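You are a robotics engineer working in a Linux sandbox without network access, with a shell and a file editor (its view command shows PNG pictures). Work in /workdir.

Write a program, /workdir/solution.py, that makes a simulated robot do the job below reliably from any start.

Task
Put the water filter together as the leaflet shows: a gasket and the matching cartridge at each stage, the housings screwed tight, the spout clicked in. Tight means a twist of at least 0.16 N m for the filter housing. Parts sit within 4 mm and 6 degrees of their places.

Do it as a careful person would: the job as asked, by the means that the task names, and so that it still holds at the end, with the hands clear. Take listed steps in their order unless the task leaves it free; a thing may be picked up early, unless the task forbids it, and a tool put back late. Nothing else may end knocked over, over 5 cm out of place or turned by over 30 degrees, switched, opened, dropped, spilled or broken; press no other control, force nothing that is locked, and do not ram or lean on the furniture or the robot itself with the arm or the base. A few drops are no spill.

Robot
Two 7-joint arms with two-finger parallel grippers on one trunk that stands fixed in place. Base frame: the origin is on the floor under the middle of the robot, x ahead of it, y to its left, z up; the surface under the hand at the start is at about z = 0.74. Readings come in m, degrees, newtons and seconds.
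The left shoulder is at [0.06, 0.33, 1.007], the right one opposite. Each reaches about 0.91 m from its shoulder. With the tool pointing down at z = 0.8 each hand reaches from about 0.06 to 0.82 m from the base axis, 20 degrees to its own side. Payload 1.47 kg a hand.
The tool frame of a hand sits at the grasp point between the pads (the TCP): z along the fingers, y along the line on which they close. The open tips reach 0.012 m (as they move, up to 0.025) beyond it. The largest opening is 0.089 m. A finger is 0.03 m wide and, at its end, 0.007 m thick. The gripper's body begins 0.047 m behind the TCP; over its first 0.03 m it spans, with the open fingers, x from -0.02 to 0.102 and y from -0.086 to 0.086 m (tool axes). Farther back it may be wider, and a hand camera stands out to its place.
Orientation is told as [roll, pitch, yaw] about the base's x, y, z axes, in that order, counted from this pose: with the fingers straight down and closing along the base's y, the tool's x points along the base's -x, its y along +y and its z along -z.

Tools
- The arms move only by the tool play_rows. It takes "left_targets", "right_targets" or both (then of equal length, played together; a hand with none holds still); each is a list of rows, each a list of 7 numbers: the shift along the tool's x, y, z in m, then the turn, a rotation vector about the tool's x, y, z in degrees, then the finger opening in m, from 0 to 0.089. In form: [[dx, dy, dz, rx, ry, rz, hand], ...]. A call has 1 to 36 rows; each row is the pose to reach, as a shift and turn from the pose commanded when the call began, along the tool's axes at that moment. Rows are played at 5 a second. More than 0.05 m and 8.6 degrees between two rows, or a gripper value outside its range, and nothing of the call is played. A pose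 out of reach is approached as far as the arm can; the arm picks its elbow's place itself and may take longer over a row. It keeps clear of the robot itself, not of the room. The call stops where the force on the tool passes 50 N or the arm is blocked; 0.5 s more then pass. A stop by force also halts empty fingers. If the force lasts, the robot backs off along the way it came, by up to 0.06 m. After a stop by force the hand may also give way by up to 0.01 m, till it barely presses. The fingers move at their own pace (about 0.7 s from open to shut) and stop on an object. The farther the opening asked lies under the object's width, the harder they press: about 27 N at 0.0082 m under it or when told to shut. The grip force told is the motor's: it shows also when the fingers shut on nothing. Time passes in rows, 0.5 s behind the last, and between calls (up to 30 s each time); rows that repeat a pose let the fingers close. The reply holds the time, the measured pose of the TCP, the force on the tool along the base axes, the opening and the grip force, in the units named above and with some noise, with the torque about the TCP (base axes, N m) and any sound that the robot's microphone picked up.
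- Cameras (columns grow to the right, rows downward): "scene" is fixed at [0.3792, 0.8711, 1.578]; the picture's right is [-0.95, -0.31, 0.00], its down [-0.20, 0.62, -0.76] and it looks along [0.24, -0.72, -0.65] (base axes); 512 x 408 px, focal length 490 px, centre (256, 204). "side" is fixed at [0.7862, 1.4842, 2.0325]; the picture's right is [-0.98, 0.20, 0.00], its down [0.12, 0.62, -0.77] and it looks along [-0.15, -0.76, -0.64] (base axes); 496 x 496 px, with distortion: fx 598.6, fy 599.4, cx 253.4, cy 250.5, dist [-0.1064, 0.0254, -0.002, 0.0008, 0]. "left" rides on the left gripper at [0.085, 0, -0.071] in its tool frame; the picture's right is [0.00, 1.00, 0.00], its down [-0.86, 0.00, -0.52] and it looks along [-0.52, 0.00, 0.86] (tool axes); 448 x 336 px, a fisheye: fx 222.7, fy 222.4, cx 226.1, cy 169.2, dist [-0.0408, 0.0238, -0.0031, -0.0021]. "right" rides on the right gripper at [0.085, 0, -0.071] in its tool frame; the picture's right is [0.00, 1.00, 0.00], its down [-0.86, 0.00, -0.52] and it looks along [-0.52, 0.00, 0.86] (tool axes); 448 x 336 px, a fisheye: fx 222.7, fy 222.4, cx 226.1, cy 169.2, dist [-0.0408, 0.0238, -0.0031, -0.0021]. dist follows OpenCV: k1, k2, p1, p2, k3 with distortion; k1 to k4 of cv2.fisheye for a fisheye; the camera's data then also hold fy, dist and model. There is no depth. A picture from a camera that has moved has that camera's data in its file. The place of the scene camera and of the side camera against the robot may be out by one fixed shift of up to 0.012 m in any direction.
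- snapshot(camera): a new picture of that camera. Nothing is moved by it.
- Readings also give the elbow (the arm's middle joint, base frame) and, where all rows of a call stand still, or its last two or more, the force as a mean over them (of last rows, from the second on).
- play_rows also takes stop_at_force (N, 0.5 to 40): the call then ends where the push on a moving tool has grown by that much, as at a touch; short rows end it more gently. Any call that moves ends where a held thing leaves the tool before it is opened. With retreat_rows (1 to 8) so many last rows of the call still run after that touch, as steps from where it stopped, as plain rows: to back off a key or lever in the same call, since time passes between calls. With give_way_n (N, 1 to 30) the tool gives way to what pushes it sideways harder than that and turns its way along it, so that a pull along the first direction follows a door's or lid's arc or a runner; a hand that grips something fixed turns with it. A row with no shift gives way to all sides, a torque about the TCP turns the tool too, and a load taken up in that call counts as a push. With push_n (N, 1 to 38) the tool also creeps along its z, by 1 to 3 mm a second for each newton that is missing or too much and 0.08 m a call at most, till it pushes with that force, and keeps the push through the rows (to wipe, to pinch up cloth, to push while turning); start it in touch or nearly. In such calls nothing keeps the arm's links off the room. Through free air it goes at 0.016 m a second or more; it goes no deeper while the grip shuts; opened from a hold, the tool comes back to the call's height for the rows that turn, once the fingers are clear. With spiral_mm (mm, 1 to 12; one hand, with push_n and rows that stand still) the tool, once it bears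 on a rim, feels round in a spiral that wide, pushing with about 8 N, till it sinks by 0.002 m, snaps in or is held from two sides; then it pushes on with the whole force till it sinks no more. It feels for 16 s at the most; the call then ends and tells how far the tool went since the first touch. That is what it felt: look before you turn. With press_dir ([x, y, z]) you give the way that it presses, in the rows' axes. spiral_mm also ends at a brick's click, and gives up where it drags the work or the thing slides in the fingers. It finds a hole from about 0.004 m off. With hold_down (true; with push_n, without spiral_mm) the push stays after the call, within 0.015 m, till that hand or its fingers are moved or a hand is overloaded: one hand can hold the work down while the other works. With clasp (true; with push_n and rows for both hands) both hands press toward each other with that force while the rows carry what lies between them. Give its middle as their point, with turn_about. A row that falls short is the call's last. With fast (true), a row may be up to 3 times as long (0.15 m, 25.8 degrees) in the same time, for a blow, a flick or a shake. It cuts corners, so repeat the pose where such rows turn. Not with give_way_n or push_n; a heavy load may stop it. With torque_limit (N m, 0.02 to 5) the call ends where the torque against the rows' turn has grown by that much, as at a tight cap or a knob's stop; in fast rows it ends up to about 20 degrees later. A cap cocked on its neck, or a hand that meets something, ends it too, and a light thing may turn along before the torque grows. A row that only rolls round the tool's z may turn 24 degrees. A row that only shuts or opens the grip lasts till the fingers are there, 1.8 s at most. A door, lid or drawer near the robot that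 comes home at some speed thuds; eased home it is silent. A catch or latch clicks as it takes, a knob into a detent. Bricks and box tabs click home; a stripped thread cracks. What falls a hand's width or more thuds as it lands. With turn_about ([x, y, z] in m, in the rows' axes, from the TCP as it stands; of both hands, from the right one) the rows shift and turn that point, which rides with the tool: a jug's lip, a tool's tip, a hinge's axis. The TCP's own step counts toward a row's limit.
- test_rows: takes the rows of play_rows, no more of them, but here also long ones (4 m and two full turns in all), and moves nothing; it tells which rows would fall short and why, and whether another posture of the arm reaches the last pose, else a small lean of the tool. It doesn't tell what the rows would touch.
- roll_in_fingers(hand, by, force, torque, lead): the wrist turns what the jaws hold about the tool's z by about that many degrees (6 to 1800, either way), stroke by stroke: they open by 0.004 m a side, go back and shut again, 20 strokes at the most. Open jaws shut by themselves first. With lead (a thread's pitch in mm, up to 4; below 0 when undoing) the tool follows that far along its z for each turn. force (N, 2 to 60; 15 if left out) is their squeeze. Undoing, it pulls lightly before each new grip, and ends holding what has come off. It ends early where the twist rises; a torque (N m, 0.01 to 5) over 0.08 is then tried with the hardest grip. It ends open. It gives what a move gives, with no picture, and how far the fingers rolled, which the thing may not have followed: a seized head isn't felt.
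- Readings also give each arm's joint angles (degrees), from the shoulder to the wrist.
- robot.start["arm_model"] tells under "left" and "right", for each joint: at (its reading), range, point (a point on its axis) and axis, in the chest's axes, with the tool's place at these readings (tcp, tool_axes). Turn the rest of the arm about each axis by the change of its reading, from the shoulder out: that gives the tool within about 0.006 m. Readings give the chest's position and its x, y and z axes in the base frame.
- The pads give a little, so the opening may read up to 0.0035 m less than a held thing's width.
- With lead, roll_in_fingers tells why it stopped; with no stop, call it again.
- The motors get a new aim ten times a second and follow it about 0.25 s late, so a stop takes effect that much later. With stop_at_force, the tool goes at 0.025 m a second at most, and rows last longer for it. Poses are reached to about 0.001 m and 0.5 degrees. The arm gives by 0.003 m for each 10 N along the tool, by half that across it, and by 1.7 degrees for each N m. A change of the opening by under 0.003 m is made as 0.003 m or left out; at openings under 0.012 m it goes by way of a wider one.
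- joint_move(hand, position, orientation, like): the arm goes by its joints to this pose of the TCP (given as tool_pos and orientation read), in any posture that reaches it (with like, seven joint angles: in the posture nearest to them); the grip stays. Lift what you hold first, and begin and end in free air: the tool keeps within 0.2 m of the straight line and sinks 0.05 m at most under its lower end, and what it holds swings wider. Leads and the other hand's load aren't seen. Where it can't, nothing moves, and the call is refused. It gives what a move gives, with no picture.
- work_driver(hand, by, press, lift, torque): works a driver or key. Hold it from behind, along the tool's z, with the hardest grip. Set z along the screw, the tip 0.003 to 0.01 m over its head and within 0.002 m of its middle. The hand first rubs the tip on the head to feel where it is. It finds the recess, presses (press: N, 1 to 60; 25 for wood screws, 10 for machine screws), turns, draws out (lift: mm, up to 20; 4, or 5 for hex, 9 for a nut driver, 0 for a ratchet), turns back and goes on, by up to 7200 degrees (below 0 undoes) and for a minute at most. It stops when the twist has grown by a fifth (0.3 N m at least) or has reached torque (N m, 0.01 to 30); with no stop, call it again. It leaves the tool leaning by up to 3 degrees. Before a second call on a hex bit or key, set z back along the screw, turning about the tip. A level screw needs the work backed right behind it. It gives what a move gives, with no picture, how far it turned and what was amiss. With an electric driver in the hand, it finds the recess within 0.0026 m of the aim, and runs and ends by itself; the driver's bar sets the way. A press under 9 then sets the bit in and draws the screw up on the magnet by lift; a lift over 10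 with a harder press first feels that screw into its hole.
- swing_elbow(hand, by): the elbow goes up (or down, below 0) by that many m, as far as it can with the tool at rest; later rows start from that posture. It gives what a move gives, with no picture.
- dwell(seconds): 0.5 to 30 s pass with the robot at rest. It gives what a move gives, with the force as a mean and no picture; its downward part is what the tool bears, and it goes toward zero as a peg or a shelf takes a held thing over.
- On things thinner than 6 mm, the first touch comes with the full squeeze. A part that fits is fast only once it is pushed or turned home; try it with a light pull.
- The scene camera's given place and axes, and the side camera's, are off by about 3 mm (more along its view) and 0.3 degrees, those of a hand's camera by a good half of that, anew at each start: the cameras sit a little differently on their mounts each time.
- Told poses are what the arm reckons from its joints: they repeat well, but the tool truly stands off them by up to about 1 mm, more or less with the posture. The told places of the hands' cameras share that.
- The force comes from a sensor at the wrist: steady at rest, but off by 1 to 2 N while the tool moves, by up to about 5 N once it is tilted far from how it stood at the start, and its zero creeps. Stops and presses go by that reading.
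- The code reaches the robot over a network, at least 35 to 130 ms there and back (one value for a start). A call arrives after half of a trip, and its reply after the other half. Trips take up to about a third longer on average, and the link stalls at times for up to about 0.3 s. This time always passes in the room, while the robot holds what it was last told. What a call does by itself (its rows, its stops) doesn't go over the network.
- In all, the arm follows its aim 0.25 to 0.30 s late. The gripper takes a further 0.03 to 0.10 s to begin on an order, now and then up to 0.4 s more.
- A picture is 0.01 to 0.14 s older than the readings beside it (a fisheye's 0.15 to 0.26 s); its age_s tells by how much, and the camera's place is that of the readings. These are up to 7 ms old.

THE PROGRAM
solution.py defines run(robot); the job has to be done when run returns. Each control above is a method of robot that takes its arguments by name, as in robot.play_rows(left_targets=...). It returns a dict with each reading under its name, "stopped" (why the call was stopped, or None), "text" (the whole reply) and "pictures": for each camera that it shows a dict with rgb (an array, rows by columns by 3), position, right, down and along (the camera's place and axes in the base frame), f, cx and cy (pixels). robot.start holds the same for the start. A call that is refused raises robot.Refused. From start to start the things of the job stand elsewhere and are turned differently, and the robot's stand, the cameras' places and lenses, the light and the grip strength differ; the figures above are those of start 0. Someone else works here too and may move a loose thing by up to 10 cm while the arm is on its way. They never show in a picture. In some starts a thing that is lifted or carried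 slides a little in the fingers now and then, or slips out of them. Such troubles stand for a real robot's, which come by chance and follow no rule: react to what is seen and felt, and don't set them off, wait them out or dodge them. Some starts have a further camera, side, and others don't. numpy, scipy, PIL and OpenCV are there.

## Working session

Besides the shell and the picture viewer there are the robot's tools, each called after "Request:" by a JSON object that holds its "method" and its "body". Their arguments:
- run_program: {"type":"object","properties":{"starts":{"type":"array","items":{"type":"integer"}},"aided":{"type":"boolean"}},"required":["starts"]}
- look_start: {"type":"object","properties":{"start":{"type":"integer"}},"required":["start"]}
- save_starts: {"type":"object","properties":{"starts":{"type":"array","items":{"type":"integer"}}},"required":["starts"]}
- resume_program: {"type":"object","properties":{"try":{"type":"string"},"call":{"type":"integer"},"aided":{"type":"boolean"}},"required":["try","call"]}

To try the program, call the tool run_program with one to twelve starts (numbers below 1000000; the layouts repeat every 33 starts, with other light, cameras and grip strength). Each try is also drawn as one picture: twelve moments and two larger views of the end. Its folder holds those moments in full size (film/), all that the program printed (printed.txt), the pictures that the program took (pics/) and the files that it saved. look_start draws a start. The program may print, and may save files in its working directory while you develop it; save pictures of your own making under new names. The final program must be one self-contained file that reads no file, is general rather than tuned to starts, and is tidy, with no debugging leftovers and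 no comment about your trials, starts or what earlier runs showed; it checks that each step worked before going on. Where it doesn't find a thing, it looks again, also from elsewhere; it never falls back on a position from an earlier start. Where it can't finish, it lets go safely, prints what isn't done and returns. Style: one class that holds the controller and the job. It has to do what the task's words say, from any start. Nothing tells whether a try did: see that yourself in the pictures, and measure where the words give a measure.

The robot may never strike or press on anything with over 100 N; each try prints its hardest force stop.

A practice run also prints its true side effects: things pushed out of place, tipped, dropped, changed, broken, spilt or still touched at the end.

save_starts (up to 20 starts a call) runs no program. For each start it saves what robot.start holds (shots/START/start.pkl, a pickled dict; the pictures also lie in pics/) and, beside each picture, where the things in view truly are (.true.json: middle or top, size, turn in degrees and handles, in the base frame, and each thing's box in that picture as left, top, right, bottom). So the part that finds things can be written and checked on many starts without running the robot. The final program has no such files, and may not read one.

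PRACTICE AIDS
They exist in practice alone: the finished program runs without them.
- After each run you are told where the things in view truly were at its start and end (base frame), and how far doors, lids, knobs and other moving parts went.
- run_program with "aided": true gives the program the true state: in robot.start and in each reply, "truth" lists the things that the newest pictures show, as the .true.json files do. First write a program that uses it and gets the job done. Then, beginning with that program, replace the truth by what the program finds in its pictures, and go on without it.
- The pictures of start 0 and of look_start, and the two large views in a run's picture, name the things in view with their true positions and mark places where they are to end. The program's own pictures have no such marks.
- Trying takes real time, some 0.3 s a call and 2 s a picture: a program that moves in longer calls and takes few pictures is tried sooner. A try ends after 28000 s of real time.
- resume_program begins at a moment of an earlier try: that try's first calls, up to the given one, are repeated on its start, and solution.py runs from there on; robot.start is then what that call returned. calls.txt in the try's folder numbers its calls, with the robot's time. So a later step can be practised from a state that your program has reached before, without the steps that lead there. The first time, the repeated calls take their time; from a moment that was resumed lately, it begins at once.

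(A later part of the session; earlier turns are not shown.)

```bash
cd /workdir; cat src/a_head.py; cat src/c_motion.py
```

```text
"""Puts the three-stage water filter together: gaskets, cartridges, housings, spout.

Lengths are in metres and angles in degrees, in the robot's base frame. A pose is a pair
(position, 3x3 matrix whose columns are the tool's axes).
"""
from contextlib import suppress
from functools import cache
from itertools import product
from types import SimpleNamespace

import cv2
import numpy as np
from scipy.ndimage import gaussian_filter1d
from scipy.spatial.transform import Rotation

UP = np.array([0.0, 0.0, 1.0])
FINGERS_DOWN = np.diag([-1.0, 1.0, -1.0])
HANDS = ("left", "right")

# The arms.
SHOULDER = {"left": np.array([0.06, 0.33, 1.007]), "right": np.array([0.06, -0.33, 1.007])}
PARKING = {"left": np.array([0.38, 0.48, 1.04]), "right": np.array([0.36, -0.42, 1.04])}
WRIST_LENGTH, WRIST_OFFSET, WRIST_BULGE, WRIST_RADIUS = 0.247, 0.076, 0.07, 0.045
MAX_STRETCH, FOLDED_STRETCH, ARM_GIVE = 0.636, 0.38, 0.0006
WIDE_OPEN, CAMERA_PLACE = 0.089, np.array([0.085, 0.0, -0.071])

# The table and the base. The base's own frame has x to its back and y to its left.
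TABLE, TRAY_FLOOR, RIB_TOP = 0.74, 0.744, 0.753
TABLE_FRONT, TABLE_HALF_WIDTH, LEAFLET_FOOT = 0.44, 0.565, 0.84
BASE_HALF = np.array([0.045, 0.1625])
BASE_TOP, BOSS_TOP, SPIGOT_TOP, SOCKET_TOP = 0.773, 0.787, 0.805, 0.789
STAGES, SOCKET = (0.118, 0.030, -0.058), -0.133
TRAY_HALF, SPOUT_HOLDER = np.array([0.085, 0.135]), np.array([-0.050, 0.044, 0.003])
WOOD = np.array([165.0, 107.0, 59.0])

# The ways to look over a part of the table: from which sides, from how far, and at which x the camera aims.
VIEWPOINTS = (((15, 55, 95), 0.34, 0.70), ((0, 35, 75, 120), 0.3, 0.63))

# The manners of travel, in the order of choice: the room to keep, a first step aside, and how far to rise.
# A load rather makes a detour to the left or right than goes high, so that it can't fall far.
RISES, DETOURS = (0, 0.02, 0.04, 0.07, 0.1, 0.14, 0.18, 0.24), (0, 0.05, -0.05, 0.1, -0.1, 0.15, -0.15)
EMPTY_MANNERS = ((0.015, 0, RISES), (0.005, 0, RISES))
LOADED_MANNERS = ((0.028, 0, RISES[:3]), (0.015, 0, RISES[1:3]), (0.028, 0, RISES[3:]), *EMPTY_MANNERS,
                  (0.005, 0.045, RISES))

# The parts: radius and length.
CARTRIDGES = ("sediment", "carbon", "mineral")
CYLINDERS = (*CARTRIDGES, "housing")
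SIZE = {"gasket": (0.0275, 0.004), "housing": (0.029, 0.121), "spout": (0.009, 0.187),
        **dict.fromkeys(CARTRIDGES, (0.0175, 0.095))}
ARCH_RADIUS, ARCH_HEIGHT, TUBE_RADIUS = 0.030, 0.152, 0.0046
COUNT = {"tray": 2, "housing": 3, "gasket": 3, **dict.fromkeys(CARTRIDGES, 1), "spout": 1}

# The height of a part's foot: where it hovers over its place, and where it comes to rest there.
HEIGHTS = {"gasket": (0.835, BASE_TOP), "housing": (0.906, 0.7835), "spout": (0.815, 0.7735),
           **dict.fromkeys(CARTRIDGES, (0.832, BOSS_TOP))}
TIGHT_TORQUE, THREAD_PITCH, THREAD_ANGLE = 0.25, 2, 1060

# The fingers' opening round a part, the opening asked to hold it, and its width between them.
# A ring is taken across where the fingers can reach down past it, and else by its wall.
WALL = "gasket's wall"
OPENINGS = {"gasket": (0.063, 0.0335, 0.034), WALL: (0.019, 0.0, 0.011), "housing": (0.075, 0.04, 0.056),
            "spout": (0.04, 0.0, 0.009), **dict.fromkeys(CARTRIDGES, (0.048, 0.02, 0.035))}

# Ways to hold a part: how far under its top and off its axis, how far the fingers lean, and from which sides.
ALL_ROUND = range(0, 360, 15)
TOP_LEANS = (0, 10, -10, 18, -18, 25, -25)
SIDE_HOLDS = [(drop, 0, way * lean, ALL_ROUND) for way in (1, -1)
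              for drop, lean in ((0.025, 45), (0.03, 60), (0.04, 75), (0.04, 90), (0.06, 90), (0.06, 105))]
HOLDS = {"gasket": [(0.002, 0, lean, (0, 180)) for lean in range(0, 21, 4)]
         + [(0.002, aside, lean, ALL_ROUND) for aside in (0.022, -0.022) for lean in (0, 8, 16)],
         "housing": [(0.012, 0, lean, ALL_ROUND) for lean in TOP_LEANS] + SIDE_HOLDS,
         "spout": [(0.015, 0, lean, (0, 180)) for lean in TOP_LEANS[:3]]
         + [(0.085, 0, way * lean, (0, 90, 180, 270)) for way in (1, -1) for lean in (60, 75, 90, 105)],
         **dict.fromkeys(CARTRIDGES, [(0.005, 0, lean, ALL_ROUND) for lean in TOP_LEANS] + SIDE_HOLDS)}


def other(hand):
    return HANDS[1 - HANDS.index(hand)]


def side_of(hand):
    return 1 if hand == "left" else -1


def unit(v):
    v = np.asarray(v, float)
    return v / (np.linalg.norm(v, axis=-1, keepdims=True) + 1e-12)


def heading(yaw):
    """The level direction at this yaw."""
    a = np.radians(yaw)
    return np.stack([np.cos(a), np.sin(a), np.zeros_like(a)], -1)


def bearing(v):
    return float(np.degrees(np.arctan2(v[1], v[0])))


def turn(axis, angle):
    return Rotation.from_rotvec(unit(axis) * angle, degrees=True).as_matrix()


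def turn_between(a, b):
    """The least turn that takes direction a to direction b."""
    axis = np.cross(a, b)
    return turn(axis, np.degrees(np.arctan2(np.linalg.norm(axis), a @ b)))


def angle_between(a, b):
    return float(np.degrees(np.arccos(np.clip(unit(a) @ unit(b), -1, 1))))


def tool_frame(yaw, lean=0.0):
    """Fingers down with the camera behind them, facing `yaw`; the tips lean ahead by `lean`."""
    return Rotation.from_euler("yz", [-lean, yaw], degrees=True).as_matrix() @ FINGERS_DOWN


def at_height(p, z):
    return np.array([p[0], p[1], z])


def tip_reach(gap):
    """How far the fingertips stand beyond the TCP at this opening."""
    return float(np.interp(gap, [0.035, 0.055, 0.07, 0.089], [0.025, 0.022, 0.019, 0.0124]))


def lattice(xs, ys, zs, radius):
    """Spheres (x, y, z, radius) on a lattice."""
    return np.array([(x, y, z, radius) for x in xs for y in ys for z in zs])


def gripper_spheres(gap):
    """The gripper and its camera as spheres in the tool frame."""
    tip, half = tip_reach(gap), gap / 2
    knuckle = np.array([0, np.interp(gap, [0, 0.04, 0.066, 0.089], [0.042, 0.060, 0.071, 0.078]),
                        tip - np.interp(gap, [0.04, 0.089], [0.075, 0.082]), 0.010])
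    across = (-0.0115, -0.004, 0.004, 0.0115)
    side = np.vstack([
        lattice(across, [half + 0.004], [tip - 0.004], 0.0042),
        lattice((-0.008, 0, 0.008), [half + 0.0075], tip - np.linspace(0.015, 0.05, 5), 0.008),
        np.linspace([0, half + 0.008, tip - 0.048, 0.010], knuckle, 5),
        np.linspace(knuckle, [0, 0.045, -0.085, 0.010], 3)])
    body = [lattice((-0.008, 0.017), np.linspace(-0.038, 0.038, 5), (-0.062, -0.08), 0.016),
            lattice([0], (-0.02, 0.02), (-0.105, -0.135), 0.036),
            lattice([-0.038], [0], (-0.095, -0.115), 0.022),
            lattice([0], [0], (-0.165, -0.2, -0.24, -0.275), WRIST_RADIUS),
            np.linspace([0.093, 0, -0.083, 0.021], [0.045, 0, -0.118, 0.010], 4)]
    return np.vstack([side, side * [1, -1, 1, 1], *body])


def spout_line(count=20):
    """The middle line of the spout's tube: foot at the origin, arch towards -x."""
    a = np.linspace(0, np.pi, count)
    arch = np.stack([ARCH_RADIUS * (np.cos(a) - 1), 0 * a, ARCH_HEIGHT + ARCH_RADIUS * np.sin(a)], -1)
    return np.vstack([np.linspace([0, 0, 0.055], arch[0], count, endpoint=False), arch,
                      np.linspace(arch[-1], arch[-1] - 0.016 * UP, count // 4 + 1)[1:]])


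def new_part(kind, foot, axes=None):
    """A part: the middle of its lower end, and its own axes with z along its length."""
    return SimpleNamespace(kind=kind, foot=np.array(foot, float), axes=np.eye(3) if axes is None else axes)


def along(part, distance):
    return part.foot + distance * part.axes[:, 2]


def middle(part):
    return along(part, SIZE[part.kind][1] / 2 if part.kind in SIZE else 0.0)


def lean_of(part):
    return angle_between(part.axes[:, 2], UP)


def part_spheres(part):
    """The part as spheres."""
    radius, length = SIZE[part.kind]
    if part.kind == "spout":
        local = np.vstack([np.c_[spout_line(12), np.full(27, TUBE_RADIUS + 0.001)],
                           lattice([0], [0], (0.005, 0.012), TUBE_RADIUS),
                           lattice([0], [0], (0.022, 0.034, 0.046), radius)])
    else:
        small = min(0.007, length / 2)
        ring = heading(np.arange(0, 360, 30)) * (radius - small)
        levels = np.linspace(small, length - small, 1 + int(length / 0.015))
        local = np.vstack([np.c_[ring + z * UP, np.full(len(ring), small)] for z in levels])
    return np.c_[part.foot + local[:, :3] @ part.axes.T, local[:, 3]]


def prism_distance(plan, z, low, high):
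    """The distance to an upright prism, given the distance to its ground plan."""
    tall = np.maximum(low - z, z - high)
    return np.hypot(np.maximum(plan, 0), np.maximum(tall, 0)) + np.minimum(np.maximum(plan, tall), 0)


def prisms_of(thing, x, y, z):
    """The thing as upright prisms in its own frame: (distance to the ground plan, lowest and highest level)."""
    if thing.kind == "base":
        stage = np.min([np.hypot(x, y - at) for at in STAGES], 0)
        return [(np.maximum(abs(x) - BASE_HALF[0], abs(y) - BASE_HALF[1]), 0, BASE_TOP - TABLE),
                (stage - 0.022, 0, BOSS_TOP - TABLE), (stage - 0.006, 0, SPIGOT_TOP - TABLE),
                (np.hypot(x, y - SOCKET) - 0.012, 0, SOCKET_TOP - TABLE)]
    if thing.kind == "tray":
        plan = np.maximum(abs(x) - TRAY_HALF[0], abs(y) - TRAY_HALF[1])
        ribs = np.maximum(abs(x + 0.043) - 0.03, abs(np.minimum(abs(y), abs(abs(y) - 0.088)) - 0.012) - 0.002)
        return [(plan, 0, TRAY_FLOOR - TABLE), (np.minimum(abs(plan + 0.002) - 0.002, ribs), 0, RIB_TOP - TABLE)]
    if thing.kind == "spout":
        arch = np.hypot(np.hypot(x + ARCH_RADIUS, np.maximum(z - ARCH_HEIGHT, 0)) - ARCH_RADIUS, y)
        return [(arch - TUBE_RADIUS, 0.13, 1), (np.hypot(x, y) - TUBE_RADIUS, 0, ARCH_HEIGHT),
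                (np.hypot(x, y) - 0.012, 0, 0.052)]
    if thing.kind == "cap":
        return [(np.hypot(x, y) - 0.0265, 0.105, 0.119)]
    if thing.kind == "gasket":
        return [(abs(np.hypot(x, y) - 0.025) - 0.0025, 0, SIZE["gasket"][1])]
    return [(np.hypot(x, y) - SIZE[thing.kind][0], 0, SIZE[thing.kind][1])]


def local_coordinates(thing, points):
    return np.moveaxis((points - thing.foot) @ thing.axes, -1, 0)


def distance_to(thing, points):
    """The distance from each point to the thing; below zero inside it."""
    x, y, z = local_coordinates(thing, points)
    return np.min([prism_distance(plan, z, low, high) for plan, low, high in prisms_of(thing, x, y, z)], 0)


def pose_of(part):
    return part.foot, part.axes


def chained(outer, inner):
    """The pose `inner`, which is given in the frame `outer`, told in that frame's own parent."""
    return outer[0] + outer[1] @ inner[0], outer[1] @ inner[1]


def inverse(pose):
    return -pose[1].T @ pose[0], pose[1].T


def moved(part, pose):
    return new_part(part.kind, *chained(pose, pose_of(part)))


def tool_for(part, load):
    """The pose of the tool at which the load, a part in the tool's frame, lies where this part does."""
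    return chained(pose_of(part), inverse(pose_of(load)))


def grasp_of(load):
    """What lies between the fingers: the whole part, or a ring's wall."""
    return WALL if load.kind == "gasket" and abs(load.foot[1]) > 0.012 else load.kind


def handiest(choices):
    """The possible ones among (effort, choice) pairs, from the least effort on."""
    return [choice for effort, choice in sorted(choices, key=lambda entry: entry[0]) if effort < np.inf]

class FilterAssembler:
    """The controller of both arms, what they see, and the job."""

    def __init__(self, robot):
        self.robot = robot
        self.readings = dict(robot.start)
        self.aim = {hand: self.pose(hand) for hand in HANDS}
        self.opening = {hand: WIDE_OPEN for hand in HANDS}
        self.load = {hand: None for hand in HANDS}
        self.mounting = {hand: np.zeros(6) for hand in HANDS}
        self.table_middle = 0.0
        self.base = None
        self.loose = []
        self.fitted = []
        self.cartridges = CARTRIDGES
        self.last_seen = np.zeros(3)
        self.viewpoints = VIEWPOINTS
        self.rolled = dict.fromkeys(STAGES, 0.0)
        self.setbacks = []
        self.heard = ""

    # ------------------------------------------------------------------ readings and rows

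    def pose(self, hand):
        angles = Rotation.from_euler("xyz", self.readings[hand + "_orientation"], degrees=True)
        return np.array(self.readings[hand + "_tool_pos"], float), angles.as_matrix() @ FINGERS_DOWN

    def gap(self, hand):
        return self.readings[hand + "_finger_gap"]

    def joints(self, hand):
        return self.readings[hand + "_joint angles"]

    def held(self, hand):
        """The hand's load where it is now."""
        return moved(self.load[hand], self.pose(hand))

    def command(self, name, **arguments):
        reply = getattr(self.robot, name)(**arguments)
        self.readings.update(reply)
        self.heard += str(reply.get("heard", ""))
        return reply

    def rows(self, hand, poses):
        start, axes = self.aim[hand]
        rows, last = [], np.zeros(3)
        for p, frame in poses:
            swing = Rotation.from_matrix(axes.T @ frame).as_rotvec(degrees=True)
            last = min((swing, swing - 360 * unit(swing)), key=lambda v: np.linalg.norm(v - last))
            rows.append([*map(float, axes.T @ (p - start)), *map(float, last), float(self.opening[hand])])
        return rows

    def follow(self, hand, poses, **options):
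        """Plays the poses as rows. The reply tells under "arrived" whether the last one was reached."""
        while True:
            rows = self.rows(hand, poses[:36])
            count = next((i for i, row in enumerate(rows) if np.linalg.norm(row[3:6]) > 165), len(rows))
            reply = self.command("play_rows", **{hand + "_targets": rows[:count]}, **options)
            self.aim[hand], poses = poses[count - 1], poses[count:]
            reply["arrived"] = not reply["stopped"] and self.lag(hand) < 4
            if reply["stopped"] or "push_n" in options or self.lag(hand) > 1.5:
                self.aim[hand] = self.pose(hand)
            self.check_load(hand)
            if reply["stopped"] and (not options or self.load[hand] and "held thing left" in reply["stopped"]):
                raise RuntimeError(f"the {hand} arm was stopped: {reply['stopped']}")
            if not poses or not reply["arrived"]:
                return reply

    def grips(self, hand):
        return self.readings[hand + "_finger_force"] > 0.9 and self.gap(hand) > 0.004

    def check_load(self, hand):
        part = self.load[hand]
        if part and not self.grips(hand):
            self.command("dwell", seconds=1.0)
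            if not self.grips(hand):
                self.last_seen, self.load[hand] = self.held(hand).foot, None
                raise RuntimeError(f"the {part.kind} slipped out of the fingers")

    def lag(self, hand):
        """How far the tool stands from its aim, in millimetres or in degrees."""
        (p, frame), (aim, aim_frame) = self.pose(hand), self.aim[hand]
        return max(1000 * np.linalg.norm(p - aim), np.degrees(Rotation.from_matrix(frame.T @ aim_frame).magnitude()))

    def glide(self, hand, p=None, frame=None, step=0.03, rest=0, **options):
        """A short straight move, then `rest` rows standing still."""
        start, axes = self.aim[hand]
        shift = np.zeros(3) if p is None else p - start
        swing = np.zeros(3) if frame is None else Rotation.from_matrix(axes.T @ frame).as_rotvec()
        count = int(max(1, np.ceil(np.linalg.norm(shift) / step), np.ceil(np.degrees(np.linalg.norm(swing)) / 7)))
        poses = [(start + shift * t, axes @ Rotation.from_rotvec(swing * t).as_matrix())
                 for t in np.arange(1, count + 1) / count]
        return self.follow(hand, poses + poses[-1:] * rest, **options)

    def shift(self, hand, by, **options):
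        return self.glide(hand, self.aim[hand][0] + by, **options)

    def settle(self, hand, p, frame):
        """Goes to a pose nearby, and makes up for what the arm misses it by."""
        self.glide(hand, p, frame, step=0.015, rest=2)
        for _ in range(3):
            miss = p - self.pose(hand)[0]
            if np.linalg.norm(miss) < 0.0003:
                break
            self.shift(hand, miss, rest=2)

    def set_fingers(self, hand, opening, rest=2):
        self.opening[hand] = opening
        return self.glide(hand, rest=rest)

    def down(self, hand):
        """The way down in the tool's axes."""
        return [float(v) for v in -self.aim[hand][1][2]]

    # ------------------------------------------------------------------ reach and room

    @staticmethod
    def wrist(hand, p, fingers):
        """How far the arm is stretched, and the way from the tool's axis to the wrist joint."""
        arm = p - WRIST_LENGTH * fingers - SHOULDER[hand]
        inward = unit(np.cross(np.cross(UP, arm), fingers))
        return np.linalg.norm(arm + WRIST_OFFSET * inward, axis=-1), inward

    @staticmethod
    def crosswise(hand, p, fingers):
        """How far the fingers point across the arm's plane; at 1 the wrist locks."""
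        return abs((unit(np.cross(UP, p - WRIST_LENGTH * fingers - SHOULDER[hand])) * fingers).sum(-1))

    def reaches(self, hand, p, frame):
        return self.wrist(hand, p, frame[:, 2])[0] <= MAX_STRETCH

    def twist(self, hand, p, frame):
        """The roll of the tool against the arm; the last joint has its stops near 0 and 360."""
        inward = self.wrist(hand, p, frame[:, 2])[1]
        return np.degrees(np.arctan2(-np.cross(inward, frame[:, 0]) @ frame[:, 2], inward @ frame[:, 0])) % 360

    def twist_now(self, hand):
        twist = self.twist(hand, *self.aim[hand])
        by_joint = 180 + self.joints(hand)[6] * side_of(hand)
        return twist + 360 * round((by_joint - twist) / 360)

    def clearance(self, hand, poses, spheres, ignore=None):
        """The least room at each pose round these spheres, which ride with the tool, and round the wrist joint."""
        places, frames = (np.array(column) for column in zip(*poses))
        fingers = frames[:, :, 2]
        inward = self.wrist(hand, places, fingers)[1]
        joint = places - WRIST_LENGTH * fingers + WRIST_OFFSET * inward
        wrist = np.stack([joint, joint + WRIST_BULGE * side_of(hand) * np.cross(fingers, inward)], 1)
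        points = np.hstack([places[:, None] + spheres[:, :3] @ frames.transpose(0, 2, 1), wrist])
        return (self.room(points, ignore) - np.r_[spheres[:, 3], WRIST_RADIUS, WRIST_RADIUS]).min(1)

    def bulk(self, hand):
        """The gripper and its load as spheres."""
        if self.load[hand]:
            return np.vstack([gripper_spheres(self.gap(hand)), part_spheres(self.load[hand])])
        return gripper_spheres(self.opening[hand])

    def room(self, points, ignore=None):
        """The distance from each point to the table, the leaflet, the fridge or the nearest known thing."""
        x, y, z = np.moveaxis(points - [0, self.table_middle, 0], -1, 0)
        furniture = [prism_distance(TABLE_FRONT - x, z, 0, TABLE),
                     prism_distance(np.maximum(LEAFLET_FOOT + 0.01 - x, abs(y) - 0.35), z, 0, TABLE + 0.27),
                     prism_distance(np.maximum(TABLE_FRONT + 0.07 - x, y + TABLE_HALF_WIDTH + 0.01), z, 0, 2)]
        return np.min(furniture + [distance_to(thing, points) for thing in self.things(ignore)], 0)

    def things(self, but=None):
        """Everything that is known to stand on the table."""
        fitted = [moved(part, pose_of(self.base)) for part in self.fitted if part is not but]
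        return [thing for thing in (self.base, *self.loose) if thing and thing is not but] + fitted

    def on_base(self, y, z, x=0.0):
        return self.base.foot + self.base.axes @ [x, y, z - TABLE]

    def seat(self, kind, y):
        """A part as it sits in its place on the base."""
        return new_part(kind, self.on_base(y, HEIGHTS[kind][1]), self.base.axes)

    # ------------------------------------------------------------------ travelling

    def leg(self, hand, start, end, step, angle_step):
        """Evenly spaced poses from one (position, finger direction, twist) to another."""
        def poses_at(shares):
            p, fingers, twist = (a + (b - a) * shares[:, None] for a, b in zip(start, end))
            fingers = unit(fingers)
            inward = self.wrist(hand, p, fingers)[1]
            x = np.cos(np.radians(twist)) * inward - np.sin(np.radians(twist)) * np.cross(fingers, inward)
            return p, np.stack([x, np.cross(fingers, x), fingers], -1)

        shares = np.linspace(0, 1, 61)
        p, frames = poses_at(shares)
        turns = np.degrees(Rotation.from_matrix(frames[:-1].transpose(0, 2, 1) @ frames[1:]).magnitude())
        effort = np.r_[0, np.cumsum(np.maximum(np.linalg.norm(p[1] - p[0]) / step, turns / angle_step) + 1e-9)]
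        marks = np.linspace(0, effort[-1], int(np.ceil(effort[-1])) + 1)[1:]
        return list(zip(*poses_at(np.interp(marks, effort, shares))))

    def drawn_in(self, hand, p, fingers, stretch=MAX_STRETCH - 0.004):
        """The point moved towards the shoulder until the arm reaches it with no more than this stretch."""
        while self.wrist(hand, p, fingers)[0] > stretch:
            p = p + 0.005 * unit(at_height(SHOULDER[hand] - p, 0))
        return p

    def routes(self, hand, start, end, aside, rises):
        """Ways from start to end: straight, over the top, or round by the table's front; after a step aside."""
        for way in heading(np.arange(0, 360, 45.0 if aside else 360.0)):
            out = (start[0] + aside * way, *start[1:])
            yield [start, out, end]
            for height in max(start[0][2], end[0][2]) + np.array(rises):
                first, last = [(self.drawn_in(hand, at_height(p, height), fingers), fingers, twist)
                               for p, fingers, twist in (out, end)]
                yield [start, out, first, last, end]
                for detour in DETOURS if self.load[hand] and not aside else [0]:
                    beside = (self.drawn_in(hand, first[0] + [0, detour, 0], first[1]), *first[1:])
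                    before = [(np.array([min(p[0], TABLE_FRONT + 0.08), p[1], p[2]]), fingers, twist)
                              for p, fingers, twist in (beside, last)]
                    yield [start, out, first, beside, *before, last, end]

    def route_is_free(self, hand, route, margin):
        """Whether the route is in reach and keeps the margin; near its ends, a share of the room that there is."""
        bulk = self.bulk(hand)
        ends = [self.clearance(hand, self.leg(hand, stop, stop, 1, 1), bulk)[0] for stop in (route[0], route[-1])]
        if ends[1] < 0:
            return False
        for a, b in zip(route, route[1:]):
            poses = self.leg(hand, a, b, 0.012, 5)
            places, fingers = np.array([p for p, _ in poses]), np.array([frame[:, 2] for _, frame in poses])
            needed = np.full(len(poses), margin)
            for stop, room in zip((route[0], route[-1]), ends):
                sideways = np.linalg.norm((places - stop[0])[:, :2], axis=1)
                needed = np.minimum(needed, min(0.6 * room, room - 0.001) + 0.2 * np.maximum(sideways - 0.02, 0))
            if (self.wrist(hand, places, fingers)[0].max() > MAX_STRETCH + 0.004
                    or self.crosswise(hand, places, fingers).max() > 0.9
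                    or (self.clearance(hand, poses, bulk) < needed).any()):
                return False
        return True

    def arm_can(self, hand, poses):
        picks = np.unique(np.linspace(0, len(poses) - 1, 30).round().astype(int))
        reply = self.robot.test_rows(**{hand + "_targets": self.rows(hand, [poses[i] for i in picks])})
        return "fall short" not in reply["text"]

    def travel(self, hand, p, frame):
        """Takes the tool to the pose by a way that is free and in reach. Tells whether it got there."""
        if not self.load[hand] and self.is_contorted(hand):
            self.straighten(hand)
        now = self.twist_now(hand)
        twist = self.twist(hand, p, frame)
        twists = sorted((t for t in (twist - 360, twist, twist + 360) if -10 < t < 370), key=lambda t: abs(t - now))
        start = (self.aim[hand][0], self.aim[hand][1][:, 2], now)
        for (margin, *manner), twist in product(LOADED_MANNERS if self.load[hand] else EMPTY_MANNERS, twists):
            free = (route for route in self.routes(hand, start, (p, frame[:, 2], twist), *manner)
                    if self.route_is_free(hand, route, margin))
            for route, _ in zip(free, range(3)):
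                poses = []
                for a, b in zip(route, route[1:]):
                    if np.linalg.norm(a[0] - b[0]) > 1e-4 or a[2] != b[2] or b is route[-1]:
                        poses += self.leg(hand, a, b, 0.032 if self.load[hand] else 0.045, 8)
                        poses.append(poses[-1])
                if self.arm_can(hand, poses):
                    return self.follow(hand, poses)["arrived"]
        return False

    def swing_to(self, hand, p, frame):
        """Goes to the pose by the joints, into the posture with the elbow on top. Only for free air."""
        side = side_of(hand)
        like = [-side * bearing(p - SHOULDER[hand]), 25, 0, 90, 0, 65, side * (self.twist(hand, p, frame) - 180)]
        angles = Rotation.from_matrix(frame @ FINGERS_DOWN).as_euler("xyz", degrees=True)
        try:
            reply = self.command("joint_move", hand=hand, position=[float(v) for v in p],
                                 orientation=[float(v) for v in angles], like=[float(v) for v in like])
        except self.robot.Refused:
            return False
        self.aim[hand] = (p, frame)
        if reply["stopped"] or self.lag(hand) > 1:
            self.aim[hand] = self.pose(hand)
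        if reply["stopped"]:
            raise RuntimeError(f"the {hand} arm was stopped: {reply['stopped']}")
        return True

    def is_contorted(self, hand):
        """Whether the elbow or the wrist has turned over, or would on the way to pointing down."""
        _, _, upper_arm, _, forearm, wrist, _ = self.joints(hand)
        return abs(upper_arm) > 80 or abs(forearm) > 110 or wrist < 10

    def parking(self, hand):
        twist = np.clip(self.twist_now(hand), 30, 330)
        return PARKING[hand], tool_frame(bearing(PARKING[hand] - SHOULDER[hand]) + twist)

    def way_up(self, hand, aside):
        """The poses of a step to the hand's own side, and from there up into free air."""
        p, frame = self.aim[hand]
        out = p + [0, side_of(hand) * aside, 0]
        top = self.drawn_in(hand, at_height(out, PARKING[hand][2]), frame[:, 2])
        return [(place, frame) for a, b in ((p, out), (out, top))
                for place in np.linspace(a, b, 2 + int(np.linalg.norm(b - a) / 0.03))[1:]]

    def straighten(self, hand):
        """Brings the arm into its usual posture. It is folded first, since a stretched one would swing wide.

        A low elbow can meet the trunk as the hand rises, and then a step aside makes room for it.
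        """
        p, frame = self.aim[hand]
        ways = (self.way_up(hand, aside) for aside in (0, 0.06, 0.12, 0.18) if p[2] < 0.98)
        free = (way for way in ways if self.clearance(hand, way, self.bulk(hand)).min() > 0 and self.arm_can(hand, way))
        way = next(free, self.way_up(hand, 0))
        self.follow(hand, way)
        self.glide(hand, self.drawn_in(hand, way[-1][0], frame[:, 2], FOLDED_STRETCH), rest=1)
        self.swing_to(hand, *self.parking(hand))

    def park(self, hand):
        if not self.load[hand] and np.linalg.norm(self.aim[hand][0] - PARKING[hand]) > 0.02:
            if not self.travel(hand, *self.parking(hand)):
                self.straighten(hand)
```

```bash
cd /workdir; cat src/e_handling.py
```

```text
    # ------------------------------------------------------------------ choosing grips

    def effort(self, hand, p, frame, rise, load, ignore):
        """How awkward it is to stand at this pose, to rise from it and to back off; infinite if it can't be done."""
        crosswise, twist = self.crosswise(hand, p, frame[:, 2]), self.twist(hand, p, frame)
        if crosswise > 0.75 or not self.reaches(hand, p + rise * UP, frame) or not self.reaches(hand, p, frame):
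            return np.inf
        poses = [(p + way, frame) for way in (0, rise / 2 * UP, rise * UP, -0.03 * frame[:, 2], -0.06 * frame[:, 2])]
        room = self.clearance(hand, poses, gripper_spheres(OPENINGS[grasp_of(load)][0]), ignore).min()
        if room < 0.0015:
            return np.inf
        setbacks = sum(who == hand and np.linalg.norm(place - p) < 0.15 and np.trace(axes.T @ frame) > 2.8
                       for who, place, axes in self.setbacks)
        return (2500 * max(0.0, 0.012 - room) + 25 * crosswise ** 2 + 15 * setbacks
                + 0.02 * abs(twist - self.twist_now(hand)) + 0.3 * max(0.0, abs(twist - 180) - 160))

    def grip(self, part, drop, aside, spin, lean):
        """The part as a load, held so that the fingertips are clear of what it rests on."""
        frame, (wide, _, width) = tool_frame(spin, lean), OPENINGS[WALL if aside else part.kind]
        point = aside * frame[:, 1] + [-0.012 * (part.kind == "spout" and abs(lean) < 45), 0, SIZE[part.kind][1] - drop]
        p, axes = chained(pose_of(part), (point, frame))
        sweep = np.outer((1, -1), np.linspace(width / 2 + 0.003, wide / 2 + 0.008, 8)).ravel()
        tips = p + lattice(np.linspace(-0.016, 0.016, 10), sweep, [0.012], 0)[:, :3] @ axes.T
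        height = (tips[:, 2] - self.floor_under(tips)).min() - 0.001
        depth = tip_reach(width) - 0.012 - height / max(-axes[2, 2], 0.1)
        depth = max(depth + 0.001, 0.018) if aside else np.clip(depth, 0, 0.022)
        return new_part(part.kind, *inverse((point - depth * frame[:, 2], frame)))

    def placements(self, hand, load, berth, steepest):
        """The poses of the tool that put this load at the berth, the handiest first."""
        foot, found = berth.foot + 0.03 * UP * (grasp_of(load) == WALL), []
        if angle_between(load.axes[:, 2], -UP) <= steepest:
            for spin in berth.spins:
                pose = tool_for(new_part(load.kind, foot, self.base.axes @ turn(UP, spin)), load)
                found.append((self.effort(hand, *pose, berth.hover - foot[2], load, berth.support), pose))
        return handiest(found)

    def lift_for(self, part):
        """How far a part has to rise to be clear of what it stands on or in."""
        on_base = distance_to(self.base, at_height(part.foot, BASE_TOP)) < 0.001
        return max(0.06 if part.kind == "spout" else 0.02, (HEIGHTS[part.kind][0] - part.foot[2]) * on_base)

    def grip_effort(self, hand, part, load):
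        """How awkward it is to take the part as this load; a ring also has to lie well between the pads."""
        (p, frame), by_wall = tool_for(part, load), grasp_of(load) == WALL
        shallowness = max(0.0, middle(load)[2]) * (part.kind == "gasket")
        if shallowness > 0.029:
            return np.inf
        doubt = 2000 * shallowness + 40 * by_wall + 100 * (shallowness > (0.026 if by_wall else 0.021))
        return (self.effort(hand, p, frame, self.lift_for(part), load, part) + doubt
                + 40 * abs(frame[2, 1]) + 30 * np.linalg.norm(p - SHOULDER[hand]))

    def plans(self, part, berth, steepest):
        """The hands and holds that take the part to the berth, if there is one, the handiest first."""
        found = []
        for drop, aside, lean, spins in HOLDS[part.kind]:
            uphill = {spin: part.axes[2] @ tool_frame(spin, lean) for spin in spins}
            loads = [self.grip(part, drop, aside, spin, lean) for spin, (_, closing, fingers) in uphill.items()
                     if abs(lean) <= steepest and fingers < -0.68 and abs(closing) < 0.3]
            for hand in HANDS:
                picks = [(self.grip_effort(hand, part, load) + 0.4 * abs(lean), load) for load in loads]
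                for effort, load in sorted(picks, key=lambda entry: entry[0])[:2]:
                    if effort < np.inf and (not berth or self.placements(hand, load, berth, steepest)):
                        found.append((effort, (hand, load)))
        return handiest(found)

    def berth(self, kind, y, any_way_round=False):
        """The place on the base that a part is carried to."""
        hover, z = HEIGHTS[kind]
        return SimpleNamespace(kind=kind, y=y, foot=self.on_base(y, BOSS_TOP if kind == "gasket" else z), hover=hover,
                               spins=ALL_ROUND if any_way_round or kind != "spout" else [0], support=self.base)

    def free_spots(self, kind):
        """Places on the table in front of the base where there is room for a part, and both hands can reach it."""
        spots = [np.array([TABLE_FRONT + 0.085, y, TABLE]) for y in (0, -0.08, 0.08, -0.15, 0.15, -0.22, 0.22)]
        return [SimpleNamespace(kind=kind, foot=p, hover=TABLE + 0.025, spins=ALL_ROUND, support=None) for p in spots
                if min(distance_to(thing, p + 0.01 * UP) for thing in self.things()) > 0.05]

    def stands(self, kind):
        """Places where a part can stand while the hand takes a new hold."""
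        return [self.berth(kind, SOCKET, any_way_round=True)] if kind == "spout" else self.free_spots(kind)

    # ------------------------------------------------------------------ taking and carrying

    def approach(self, hand, part, load, back):
        """Stands `back` behind the grip and looks at the part once more. Tells whether the hand got there."""
        p, frame = tool_for(part, load)
        views = self.look_from(hand, p - back * frame[:, 2], frame)
        if views and not self.locate(part, views):
            self.forget(part)
            raise RuntimeError(f"the {part.kind} is not where it was")
        if is_lying_housing(part) and has_cap_at_foot(part, views, self.occluders(part)):
            self.forget(part)
            raise RuntimeError("the housing lies the other way round")
        return bool(views)

    def close_on(self, hand, grasp, p, frame):
        """Puts the open fingers round a part, and shuts them; for a ring's wall they go on to what it lies on."""
        (wide, shut, width), fingers = OPENINGS[grasp], frame[:, 2]
        self.settle(hand, p - 0.035 * fingers, frame)
        self.shift(hand, (0.0375 if grasp == WALL else 0.035) * fingers, step=0.005, rest=1, stop_at_force=6)
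        if (p - self.pose(hand)[0]) @ fingers > 0.003:
            raise RuntimeError(f"the fingers met something on their way to the {grasp}")
        self.set_fingers(hand, shut, rest=4)
        too_stiff = grasp == "gasket" and self.readings[hand + "_finger_force"] > 8
        if not self.grips(hand) or abs(self.gap(hand) - width) > 0.005 or too_stiff:
            self.set_fingers(hand, wide)
            raise RuntimeError(f"the fingers missed the {grasp}")

    def lift(self, hand):
        """Lifts the load clear. A housing that has met its thread would take the base along, and is let go."""
        part = self.held(hand)
        rise = self.lift_for(part)
        guard = {"stop_at_force": 4} if part.kind == "housing" and rise > 0.06 and lean_of(part) < 15 else {}
        if self.shift(hand, rise * UP, step=0.01, **guard)["stopped"]:
            self.let_go(hand)
            raise RuntimeError("the housing holds on to the base")

    def is_round_boss(self, part, y):
        """Whether this is a ring that lies round the boss of that stage, or hangs on it."""
        return part.kind == "gasket" and np.linalg.norm((part.foot - self.on_base(y, TABLE))[:2]) < 0.017

    def fetch(self, berth):
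        """Picks up a part for the berth, with a grip that serves there or else at a stand. Gives the hand."""
        kind = berth.kind
        if self.missing(kind):
            self.search(kind, self.last_seen)
        parts = sorted((part for part in self.known(kind) if not any(self.is_round_boss(part, y) for y in STAGES)),
                       key=lambda part: (lean_of(part) > 45, np.linalg.norm(part.foot - berth.foot)))
        goals = [(berth, 26)] + [(stand, 110) for stand in self.stands(kind)[:2]] + [(None, 110)]
        for (goal, steepest), part in product(goals, parts):
            self.last_seen = part.foot
            for hand, load in self.plans(part, goal, steepest)[:5]:
                self.opening[hand] = OPENINGS[grasp_of(load)][0]
                near = all(self.approach(hand, part, load, back) for back in (0.13, 0.06))
                if near and self.arm_can(hand, [tool_for(part, load)]):
                    self.forget(part)
                    self.close_on(hand, grasp_of(load), *tool_for(part, load))
                    self.load[hand] = load
                    self.lift(hand)
                    return hand
        self.loose = [thing for thing in self.loose if thing.kind != kind]
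        raise RuntimeError(f"there is no way to take the {kind}")

    def upright_at(self, hand, foot, frame=None):
        """The pose of the tool, near `frame`, at which its load stands upright with its foot at this place."""
        frame = self.aim[hand][1] if frame is None else frame
        frame = turn_between(frame @ self.load[hand].axes[:, 2], UP) @ frame
        return foot - frame @ self.load[hand].foot, frame

    def prove_hold(self, hand, berth):
        """Touches the table with the load to learn how far it has slid, and looks how it leans.

        Tells whether the hold is good enough to go on with.
        """
        spots = sorted(self.free_spots(berth.kind), key=lambda spot: abs(spot.foot[1] - berth.foot[1]))
        for spot, (_, frame) in product(spots[:3], self.placements(hand, self.load[hand], berth, 32)[:3]):
            if self.travel(hand, *self.upright_at(hand, spot.foot + 0.028 * UP, frame)):
                slide = self.touch(hand, TABLE)
                self.shift(hand, 0.02 * UP, step=0.01, rest=2)
                return self.inspect_load(hand) and slide < 0.006
        return False

    def hover(self, hand, berth, steepest=32):
        """Holds the load right over its berth. Tells whether this hold allows that.

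        A part that can roll is raised over the base's front edge: should it fall there, it tips forward
        and can't roll towards the edge of the table.
        """
        ledge = self.on_base(berth.y, BASE_TOP + 0.012, -BASE_HALF[0] - SIZE[berth.kind][0] / 2)
        for _, frame in self.placements(hand, self.load[hand], berth, steepest)[:4]:
            if berth.kind in CYLINDERS:
                self.travel(hand, *self.upright_at(hand, ledge, frame))
            if self.travel(hand, *self.upright_at(hand, at_height(berth.foot, berth.hover), frame)):
                self.glide(hand, rest=1)
                views = self.check_base(hand)
                if berth.kind == "spout":
                    self.inspect_load(hand)
                elif berth.kind in CYLINDERS and self.load_has_shifted(hand, views):
                    return False
                self.settle(hand, *self.upright_at(hand, self.on_base(berth.y, berth.hover)))
                return True
        return False

    def touch(self, hand, level):
        """Lowers the load onto a surface at this height. Gives how much lower it hangs than was thought."""
        slide = self.lower(hand, level - 0.014) - level
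        self.load[hand].foot = self.load[hand].foot - slide * self.pose(hand)[1][2]
        return slide

    def lower(self, hand, z, step=0.002, force=4):
        """Lowers the load till its foot is at this height or it touches. Gives the height of its foot."""
        self.shift(hand, (z - self.held(hand).foot[2]) * UP, step=step, rest=1, stop_at_force=force)
        return self.held(hand).foot[2]

    def let_go(self, hand):
        """Opens the fingers and draws them off the part. Gives the part."""
        part, grasp = self.held(hand), grasp_of(self.load[hand])
        self.last_seen, self.load[hand] = part.foot, None
        self.set_fingers(hand, OPENINGS[grasp][0], rest=3)
        self.withdraw(hand)
        return part

    def withdraw(self, hand, back=0.06):
        p, frame = self.aim[hand]
        self.glide(hand, self.drawn_in(hand, p - back * frame[:, 2], frame[:, 2]), step=0.012, rest=1)

    def set_down(self, hand):
        """Stands the load on a free spot of the table, or the spout loosely in its socket."""
        load = self.load[hand]
        for stand in self.stands(load.kind):
            if load.kind == "spout":
                if self.hover(hand, stand, 115):
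                    self.find_socket(hand)
                    self.loose.append(self.let_go(hand))
                    return
            elif any(self.travel(hand, p + 0.025 * UP, frame)
                     for p, frame in self.placements(hand, load, stand, 115)[:3]):
                self.glide(hand, rest=1)
                self.inspect_load(hand)
                self.glide(hand, *self.upright_at(hand, stand.foot + 0.015 * UP), rest=1)
                self.lower(hand, TABLE - 0.015)
                self.loose.append(new_part(load.kind, at_height(self.let_go(hand).foot, TABLE)))
                return
        self.lay_down(hand)

    def lay_down(self, hand):
        """Puts the load on a free spot of the table as it hangs, with its top towards the robot if it lies."""
        load, frame = self.load[hand], self.aim[hand][1]
        if lean_of(self.held(hand)) > 45:
            frame = turn(UP, 180 - bearing(frame @ load.axes[:, 2])) @ frame
        spheres = part_spheres(moved(load, (0 * UP, frame)))
        lowest = at_height(spheres.mean(0), (spheres[:, 2] - spheres[:, 3]).min())
        for spot in self.free_spots(load.kind):
            if self.travel(hand, spot.foot + 0.025 * UP - lowest, frame):
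                self.lower(hand, self.held(hand).foot[2] - 0.035)
                self.loose.append(self.let_go(hand))
                return
        raise RuntimeError("there is no place to put the part down")

    def bring(self, berth):
        """Gets a part to hover over the berth, taking a new hold on the way if need be. Gives the hand."""
        for _ in range(4):
            hand = next((hand for hand in HANDS if self.load[hand]), None) or self.fetch(berth)
            if (berth.kind not in CYLINDERS or self.prove_hold(hand, berth)) and self.hover(hand, berth):
                return hand
            self.set_down(hand)
        raise RuntimeError(f"the {berth.kind} can't be brought to its place")
```

```bash
cd /workdir; cat src/f_job.py; cat dev/final.py
```

```text
    # ------------------------------------------------------------------ the job

    def seen_at(self, kind, y, views):
        """The part that the views show in or on this place of the base; None if they show none.

        One view doesn't tell the height of a tall part, which then is the one that was felt.
        """
        seat, others = self.seat(kind, y), self.things()
        parts, spread = [seat], (0.002, 0.002, 0.0005, 1, 1, 1)
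        if kind == "gasket" or len(views) > 1:
            parts.append(new_part(kind, seat.foot + 0.006 * UP, seat.axes))
            spread = (0.003, 0.003, 0.004, 5, 5, 1)
        if kind == "gasket":
            parts += [new_part(kind, seat.foot + 0.008 * UP + off * heading(yaw), turn(heading(yaw + 90), 18))
                      for off, yaw in product((0.002, 0.007, 0.012), np.arange(0, 360, 45.0))]
        part = best_fit(parts, views, spread, others)
        return part if self.borne_out(part, views, others) else None

    def sits(self, part, y):
        off = middle(part) - middle(self.seat(part.kind, y))
        is_fast = part.kind != "spout" or "snap" in self.heard
        return is_fast and max(np.hypot(*off[:2]), abs(off[2])) < 0.004 and lean_of(part) < 6

    def nearer_hand(self, y):
        return "left" if self.on_base(y, TABLE)[1] > 0 else "right"

    def fit(self, kind, y, put_in):
        """Brings a part to its place and puts it in, unless one that was lost from sight is there already."""
        part = None
        self.loose = [thing for thing in self.loose if not self.is_round_boss(thing, y)]
        if self.missing(kind):
            hand, target = self.nearer_hand(y), middle(self.seat(kind, y))
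            views = [view for yaw in (-30, 30) for view in self.look_at(hand, target, yaw, 0.25, 55)]
            self.check_base(hand)
            part = self.seen_at(kind, y, views)
        if not part:
            hand = self.bring(self.berth(kind, y))
            put_in(hand, y)
            self.let_go(hand)
            part = self.seen_at(kind, y, [self.look(hand)])
        if part and kind == "gasket" and not self.sits(part, y):
            part = self.ease_down(part, y)
        if not part or not self.sits(part, y):
            self.loose += [part] if part and kind != "gasket" else []
            raise RuntimeError(f"the {kind} is not seen to sit in its place")
        self.fitted.append(moved(self.seat(kind, y), inverse(pose_of(self.base))))

    def lower_tips(self, hand, z, step):
        """Lowers the load till the fingertips are at this height."""
        spheres, (p, frame) = gripper_spheres(self.gap(hand)), self.pose(hand)
        tips = p[2] + (spheres[:, :3] @ frame[2] - spheres[:, 3]).min()
        self.lower(hand, self.held(hand).foot[2] - (tips - z), step)

    def put_gasket_in(self, hand, y):
        """A ring that is held across is an oval, and round again once it is down over the spigot.

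        One that is held by its wall is let go just over the boss, where the inner finger meets the spigot.
        """
        by_wall = grasp_of(self.load[hand]) == WALL
        if not by_wall:
            self.lower_tips(hand, BOSS_TOP + 0.003, 0.005)
            self.glide(hand, rest=2)
            if self.gap(hand) < 0.05:
                raise RuntimeError("the gasket isn't round")
        self.inspect_load(hand)
        self.settle(hand, *self.upright_at(hand, self.on_base(y, self.held(hand).foot[2])))
        self.lower_tips(hand, SPIGOT_TOP - 0.004 if by_wall else BASE_TOP + 0.002, 0.002)

    def ease_down(self, ring, y):
        """Nudges the low side of a ring that hangs on its boss inwards and presses it down. Gives the ring as it is."""
        def tips_at(p, z, gap):
            return at_height(p, z + tip_reach(gap))

        hand, low = self.nearer_hand(y), unit(at_height(ring.axes[:, 2], 0))
        wide, snug, narrow = 0.066, 0.0575, 0.047
        frame = min((tool_frame(bearing(low) + spin) for spin in (90, -90)),
                    key=lambda frame: abs(self.twist(hand, ring.foot, frame) - 180))
        self.opening[hand] = wide
        if not self.look_from(hand, tips_at(ring.foot, 0.83, wide), frame):
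            raise RuntimeError("the gasket is out of reach")
        self.check_base(hand)
        boss = self.on_base(y, TABLE)
        self.glide(hand, tips_at(ring.foot, BASE_TOP + 0.002, snug), step=0.005, stop_at_force=4)
        self.opening[hand] = snug
        self.glide(hand, tips_at(boss - 0.0025 * low, BASE_TOP + 0.002, snug), step=0.002, rest=2)
        self.opening[hand] = wide - 0.002
        self.glide(hand, tips_at(boss, BASE_TOP + 0.002, snug), rest=1)
        self.shift(hand, 0.025 * UP, step=0.01)
        self.set_fingers(hand, narrow)
        self.glide(hand, tips_at(boss, BASE_TOP + 0.004, narrow), step=0.003, stop_at_force=4)
        self.withdraw(hand, 0.03)
        self.opening[hand] = OPENINGS["gasket"][0]
        self.withdraw(hand, 0.03)
        return self.seen_at("gasket", y, [self.look(hand)])

    def sink(self, hand, z):
        """Lowers the load towards its seat at this height. Gives how far above that it stops."""
        self.lower(hand, z + 0.025, step=0.005)
        return self.lower(hand, z - 0.008) - z

    def put_cartridge_in(self, hand, _):
        """A cartridge that bears on the spigot feels for the way in."""
        if 0.007 < self.sink(hand, BOSS_TOP) < 0.022:
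            self.glide(hand, rest=4, push_n=8, spiral_mm=4, press_dir=self.down(hand))
        if self.held(hand).foot[2] > BOSS_TOP + 0.007:
            raise RuntimeError("the cartridge doesn't go down to its seat")

    def put_housing_on(self, hand, _):
        """A housing that is down over its cartridge stays there; screwing it on shows whether it has met its thread."""
        if self.sink(hand, HEIGHTS["housing"][1]) > 0.05:
            raise RuntimeError("the housing doesn't go over its cartridge")

    def find_socket(self, hand):
        """Touches the socket's rim with the spout, then tries places round its middle till the stem goes in.

        The stem's place is well known along the line on which the fingers close, and less well across it.
        """
        closing = unit(at_height(self.aim[hand][1][:, 1], 0))
        across, over = np.cross(UP, closing), self.on_base(SOCKET, SOCKET_TOP + 0.006)
        self.settle(hand, *self.upright_at(hand, at_height(over + 0.008 * closing, HEIGHTS["spout"][0])))
        self.touch(hand, SOCKET_TOP)
        for i, j in sorted(product(range(-4, 5), (0, 1, -1)), key=lambda place: np.hypot(place[0], 1.5 * place[1])):
            self.shift(hand, (over[2] - self.held(hand).foot[2]) * UP)
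            self.settle(hand, *self.upright_at(hand, over + 0.0018 * (i * across + j * closing)))
            if self.lower(hand, SOCKET_TOP - 0.008, force=8) < SOCKET_TOP - 0.006:
                self.lower(hand, SOCKET_TOP - 0.02)
                return
        raise RuntimeError("the spout doesn't go into its socket")

    def put_spout_in(self, hand, _):
        self.find_socket(hand)
        self.heard = ""
        for _ in range(3):
            if "snap" not in self.heard:
                self.glide(hand, rest=5, push_n=19, press_dir=self.down(hand))
        self.shift(hand, ARM_GIVE * self.readings[hand + "_wrist_force"][2] * UP, step=0.004)
        if "snap" not in self.heard:
            raise RuntimeError("the spout doesn't click in")

    def fit_gasket(self, stage):
        self.fit("gasket", STAGES[stage], self.put_gasket_in)

    def fit_cartridge(self, stage):
        self.fit(self.cartridges[stage], STAGES[stage], self.put_cartridge_in)

    def fit_housing(self, stage):
        self.fit("housing", STAGES[stage], self.put_housing_on)

    def fit_spout(self):
        self.fit("spout", SOCKET, self.put_spout_in)

    def screw_housing(self, stage):
        y, z = STAGES[stage], HEIGHTS["housing"][1] + SIZE["housing"][1] - 0.012
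        hand = self.nearer_hand(y)
        frame = tool_frame(bearing(self.on_base(y, z) - SHOULDER[hand]) + 270)
        self.park(other(hand))
        self.opening[hand] = OPENINGS["housing"][0]
        if not self.travel(hand, self.on_base(y, z + 0.05), frame):
            raise RuntimeError("the housing is out of reach")
        self.check_base(hand)
        self.close_on(hand, "housing", self.on_base(y, z), frame)
        reply = self.command("roll_in_fingers", hand=hand, by=1800, force=20, torque=TIGHT_TORQUE, lead=THREAD_PITCH)
        self.aim[hand], self.opening[hand] = self.pose(hand), OPENINGS["housing"][0]
        self.withdraw(hand)
        self.rolled[y] += abs(reply["fingers rolled"])
        if "torque asked for" not in (reply["stopped"] or "") or self.rolled[y] < 0.75 * THREAD_ANGLE:
            raise RuntimeError("the housing isn't screwed down")

    def recover(self):
        """Takes the hands up and away from whatever went wrong."""
        for hand in HANDS:
            if self.load[hand]:
                if self.held(hand).foot[2] < HEIGHTS[self.load[hand].kind][0] - 0.002:
                    self.lift(hand)
            elif self.aim[hand][0][2] < 1.0:
                if self.grips(hand):
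                    self.set_fingers(hand, min(WIDE_OPEN, self.gap(hand) + 0.018))
                self.withdraw(hand, 0.08)

    def attempt(self, step, *arguments):
        """Runs a step till it works, within reason, shunning the poses in which it failed. Tells whether it did."""
        troubles, self.setbacks = (RuntimeError, ValueError, self.robot.Refused), []
        for _ in range(10):
            try:
                step(*arguments)
                return True
            except troubles as trouble:
                print(f"Trouble: {trouble}.")
            self.setbacks += [(hand, *self.aim[hand]) for hand in HANDS]
            with suppress(*troubles):
                self.recover()
        return False

    def clear_hands(self, put_away):
        for hand in HANDS:
            if self.load[hand]:
                put_away(hand)
            self.park(hand)

    def steps(self):
        stages = list(enumerate(("left", "middle", "right")))
        return [("find the parts", self.survey),
                *[(f"seat the {name} gasket", self.fit_gasket, i) for i, name in stages[::-1]],
                *[(f"seat the {name} cartridge", self.fit_cartridge, i) for i, name in stages[::-1]],
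                *[(f"{verb} the {name} housing", step, i) for i, name in stages
                  for verb, step in (("put on", self.fit_housing), ("tighten", self.screw_housing))],
                ("click the spout in", self.fit_spout)]

    def assemble(self):
        steps = self.steps()
        while steps and self.attempt(*steps[0][1:]):
            steps.pop(0)
        if not any(self.attempt(self.clear_hands, put_away) for put_away in (self.set_down, self.lay_down)):
            steps.append(("take the hands clear",))
        left_over = ", ".join(step[0] for step in steps)
        print(f"Not done: {left_over}." if steps else "The water filter is put together.")


def run(robot):
    FilterAssembler(robot).assemble()
```

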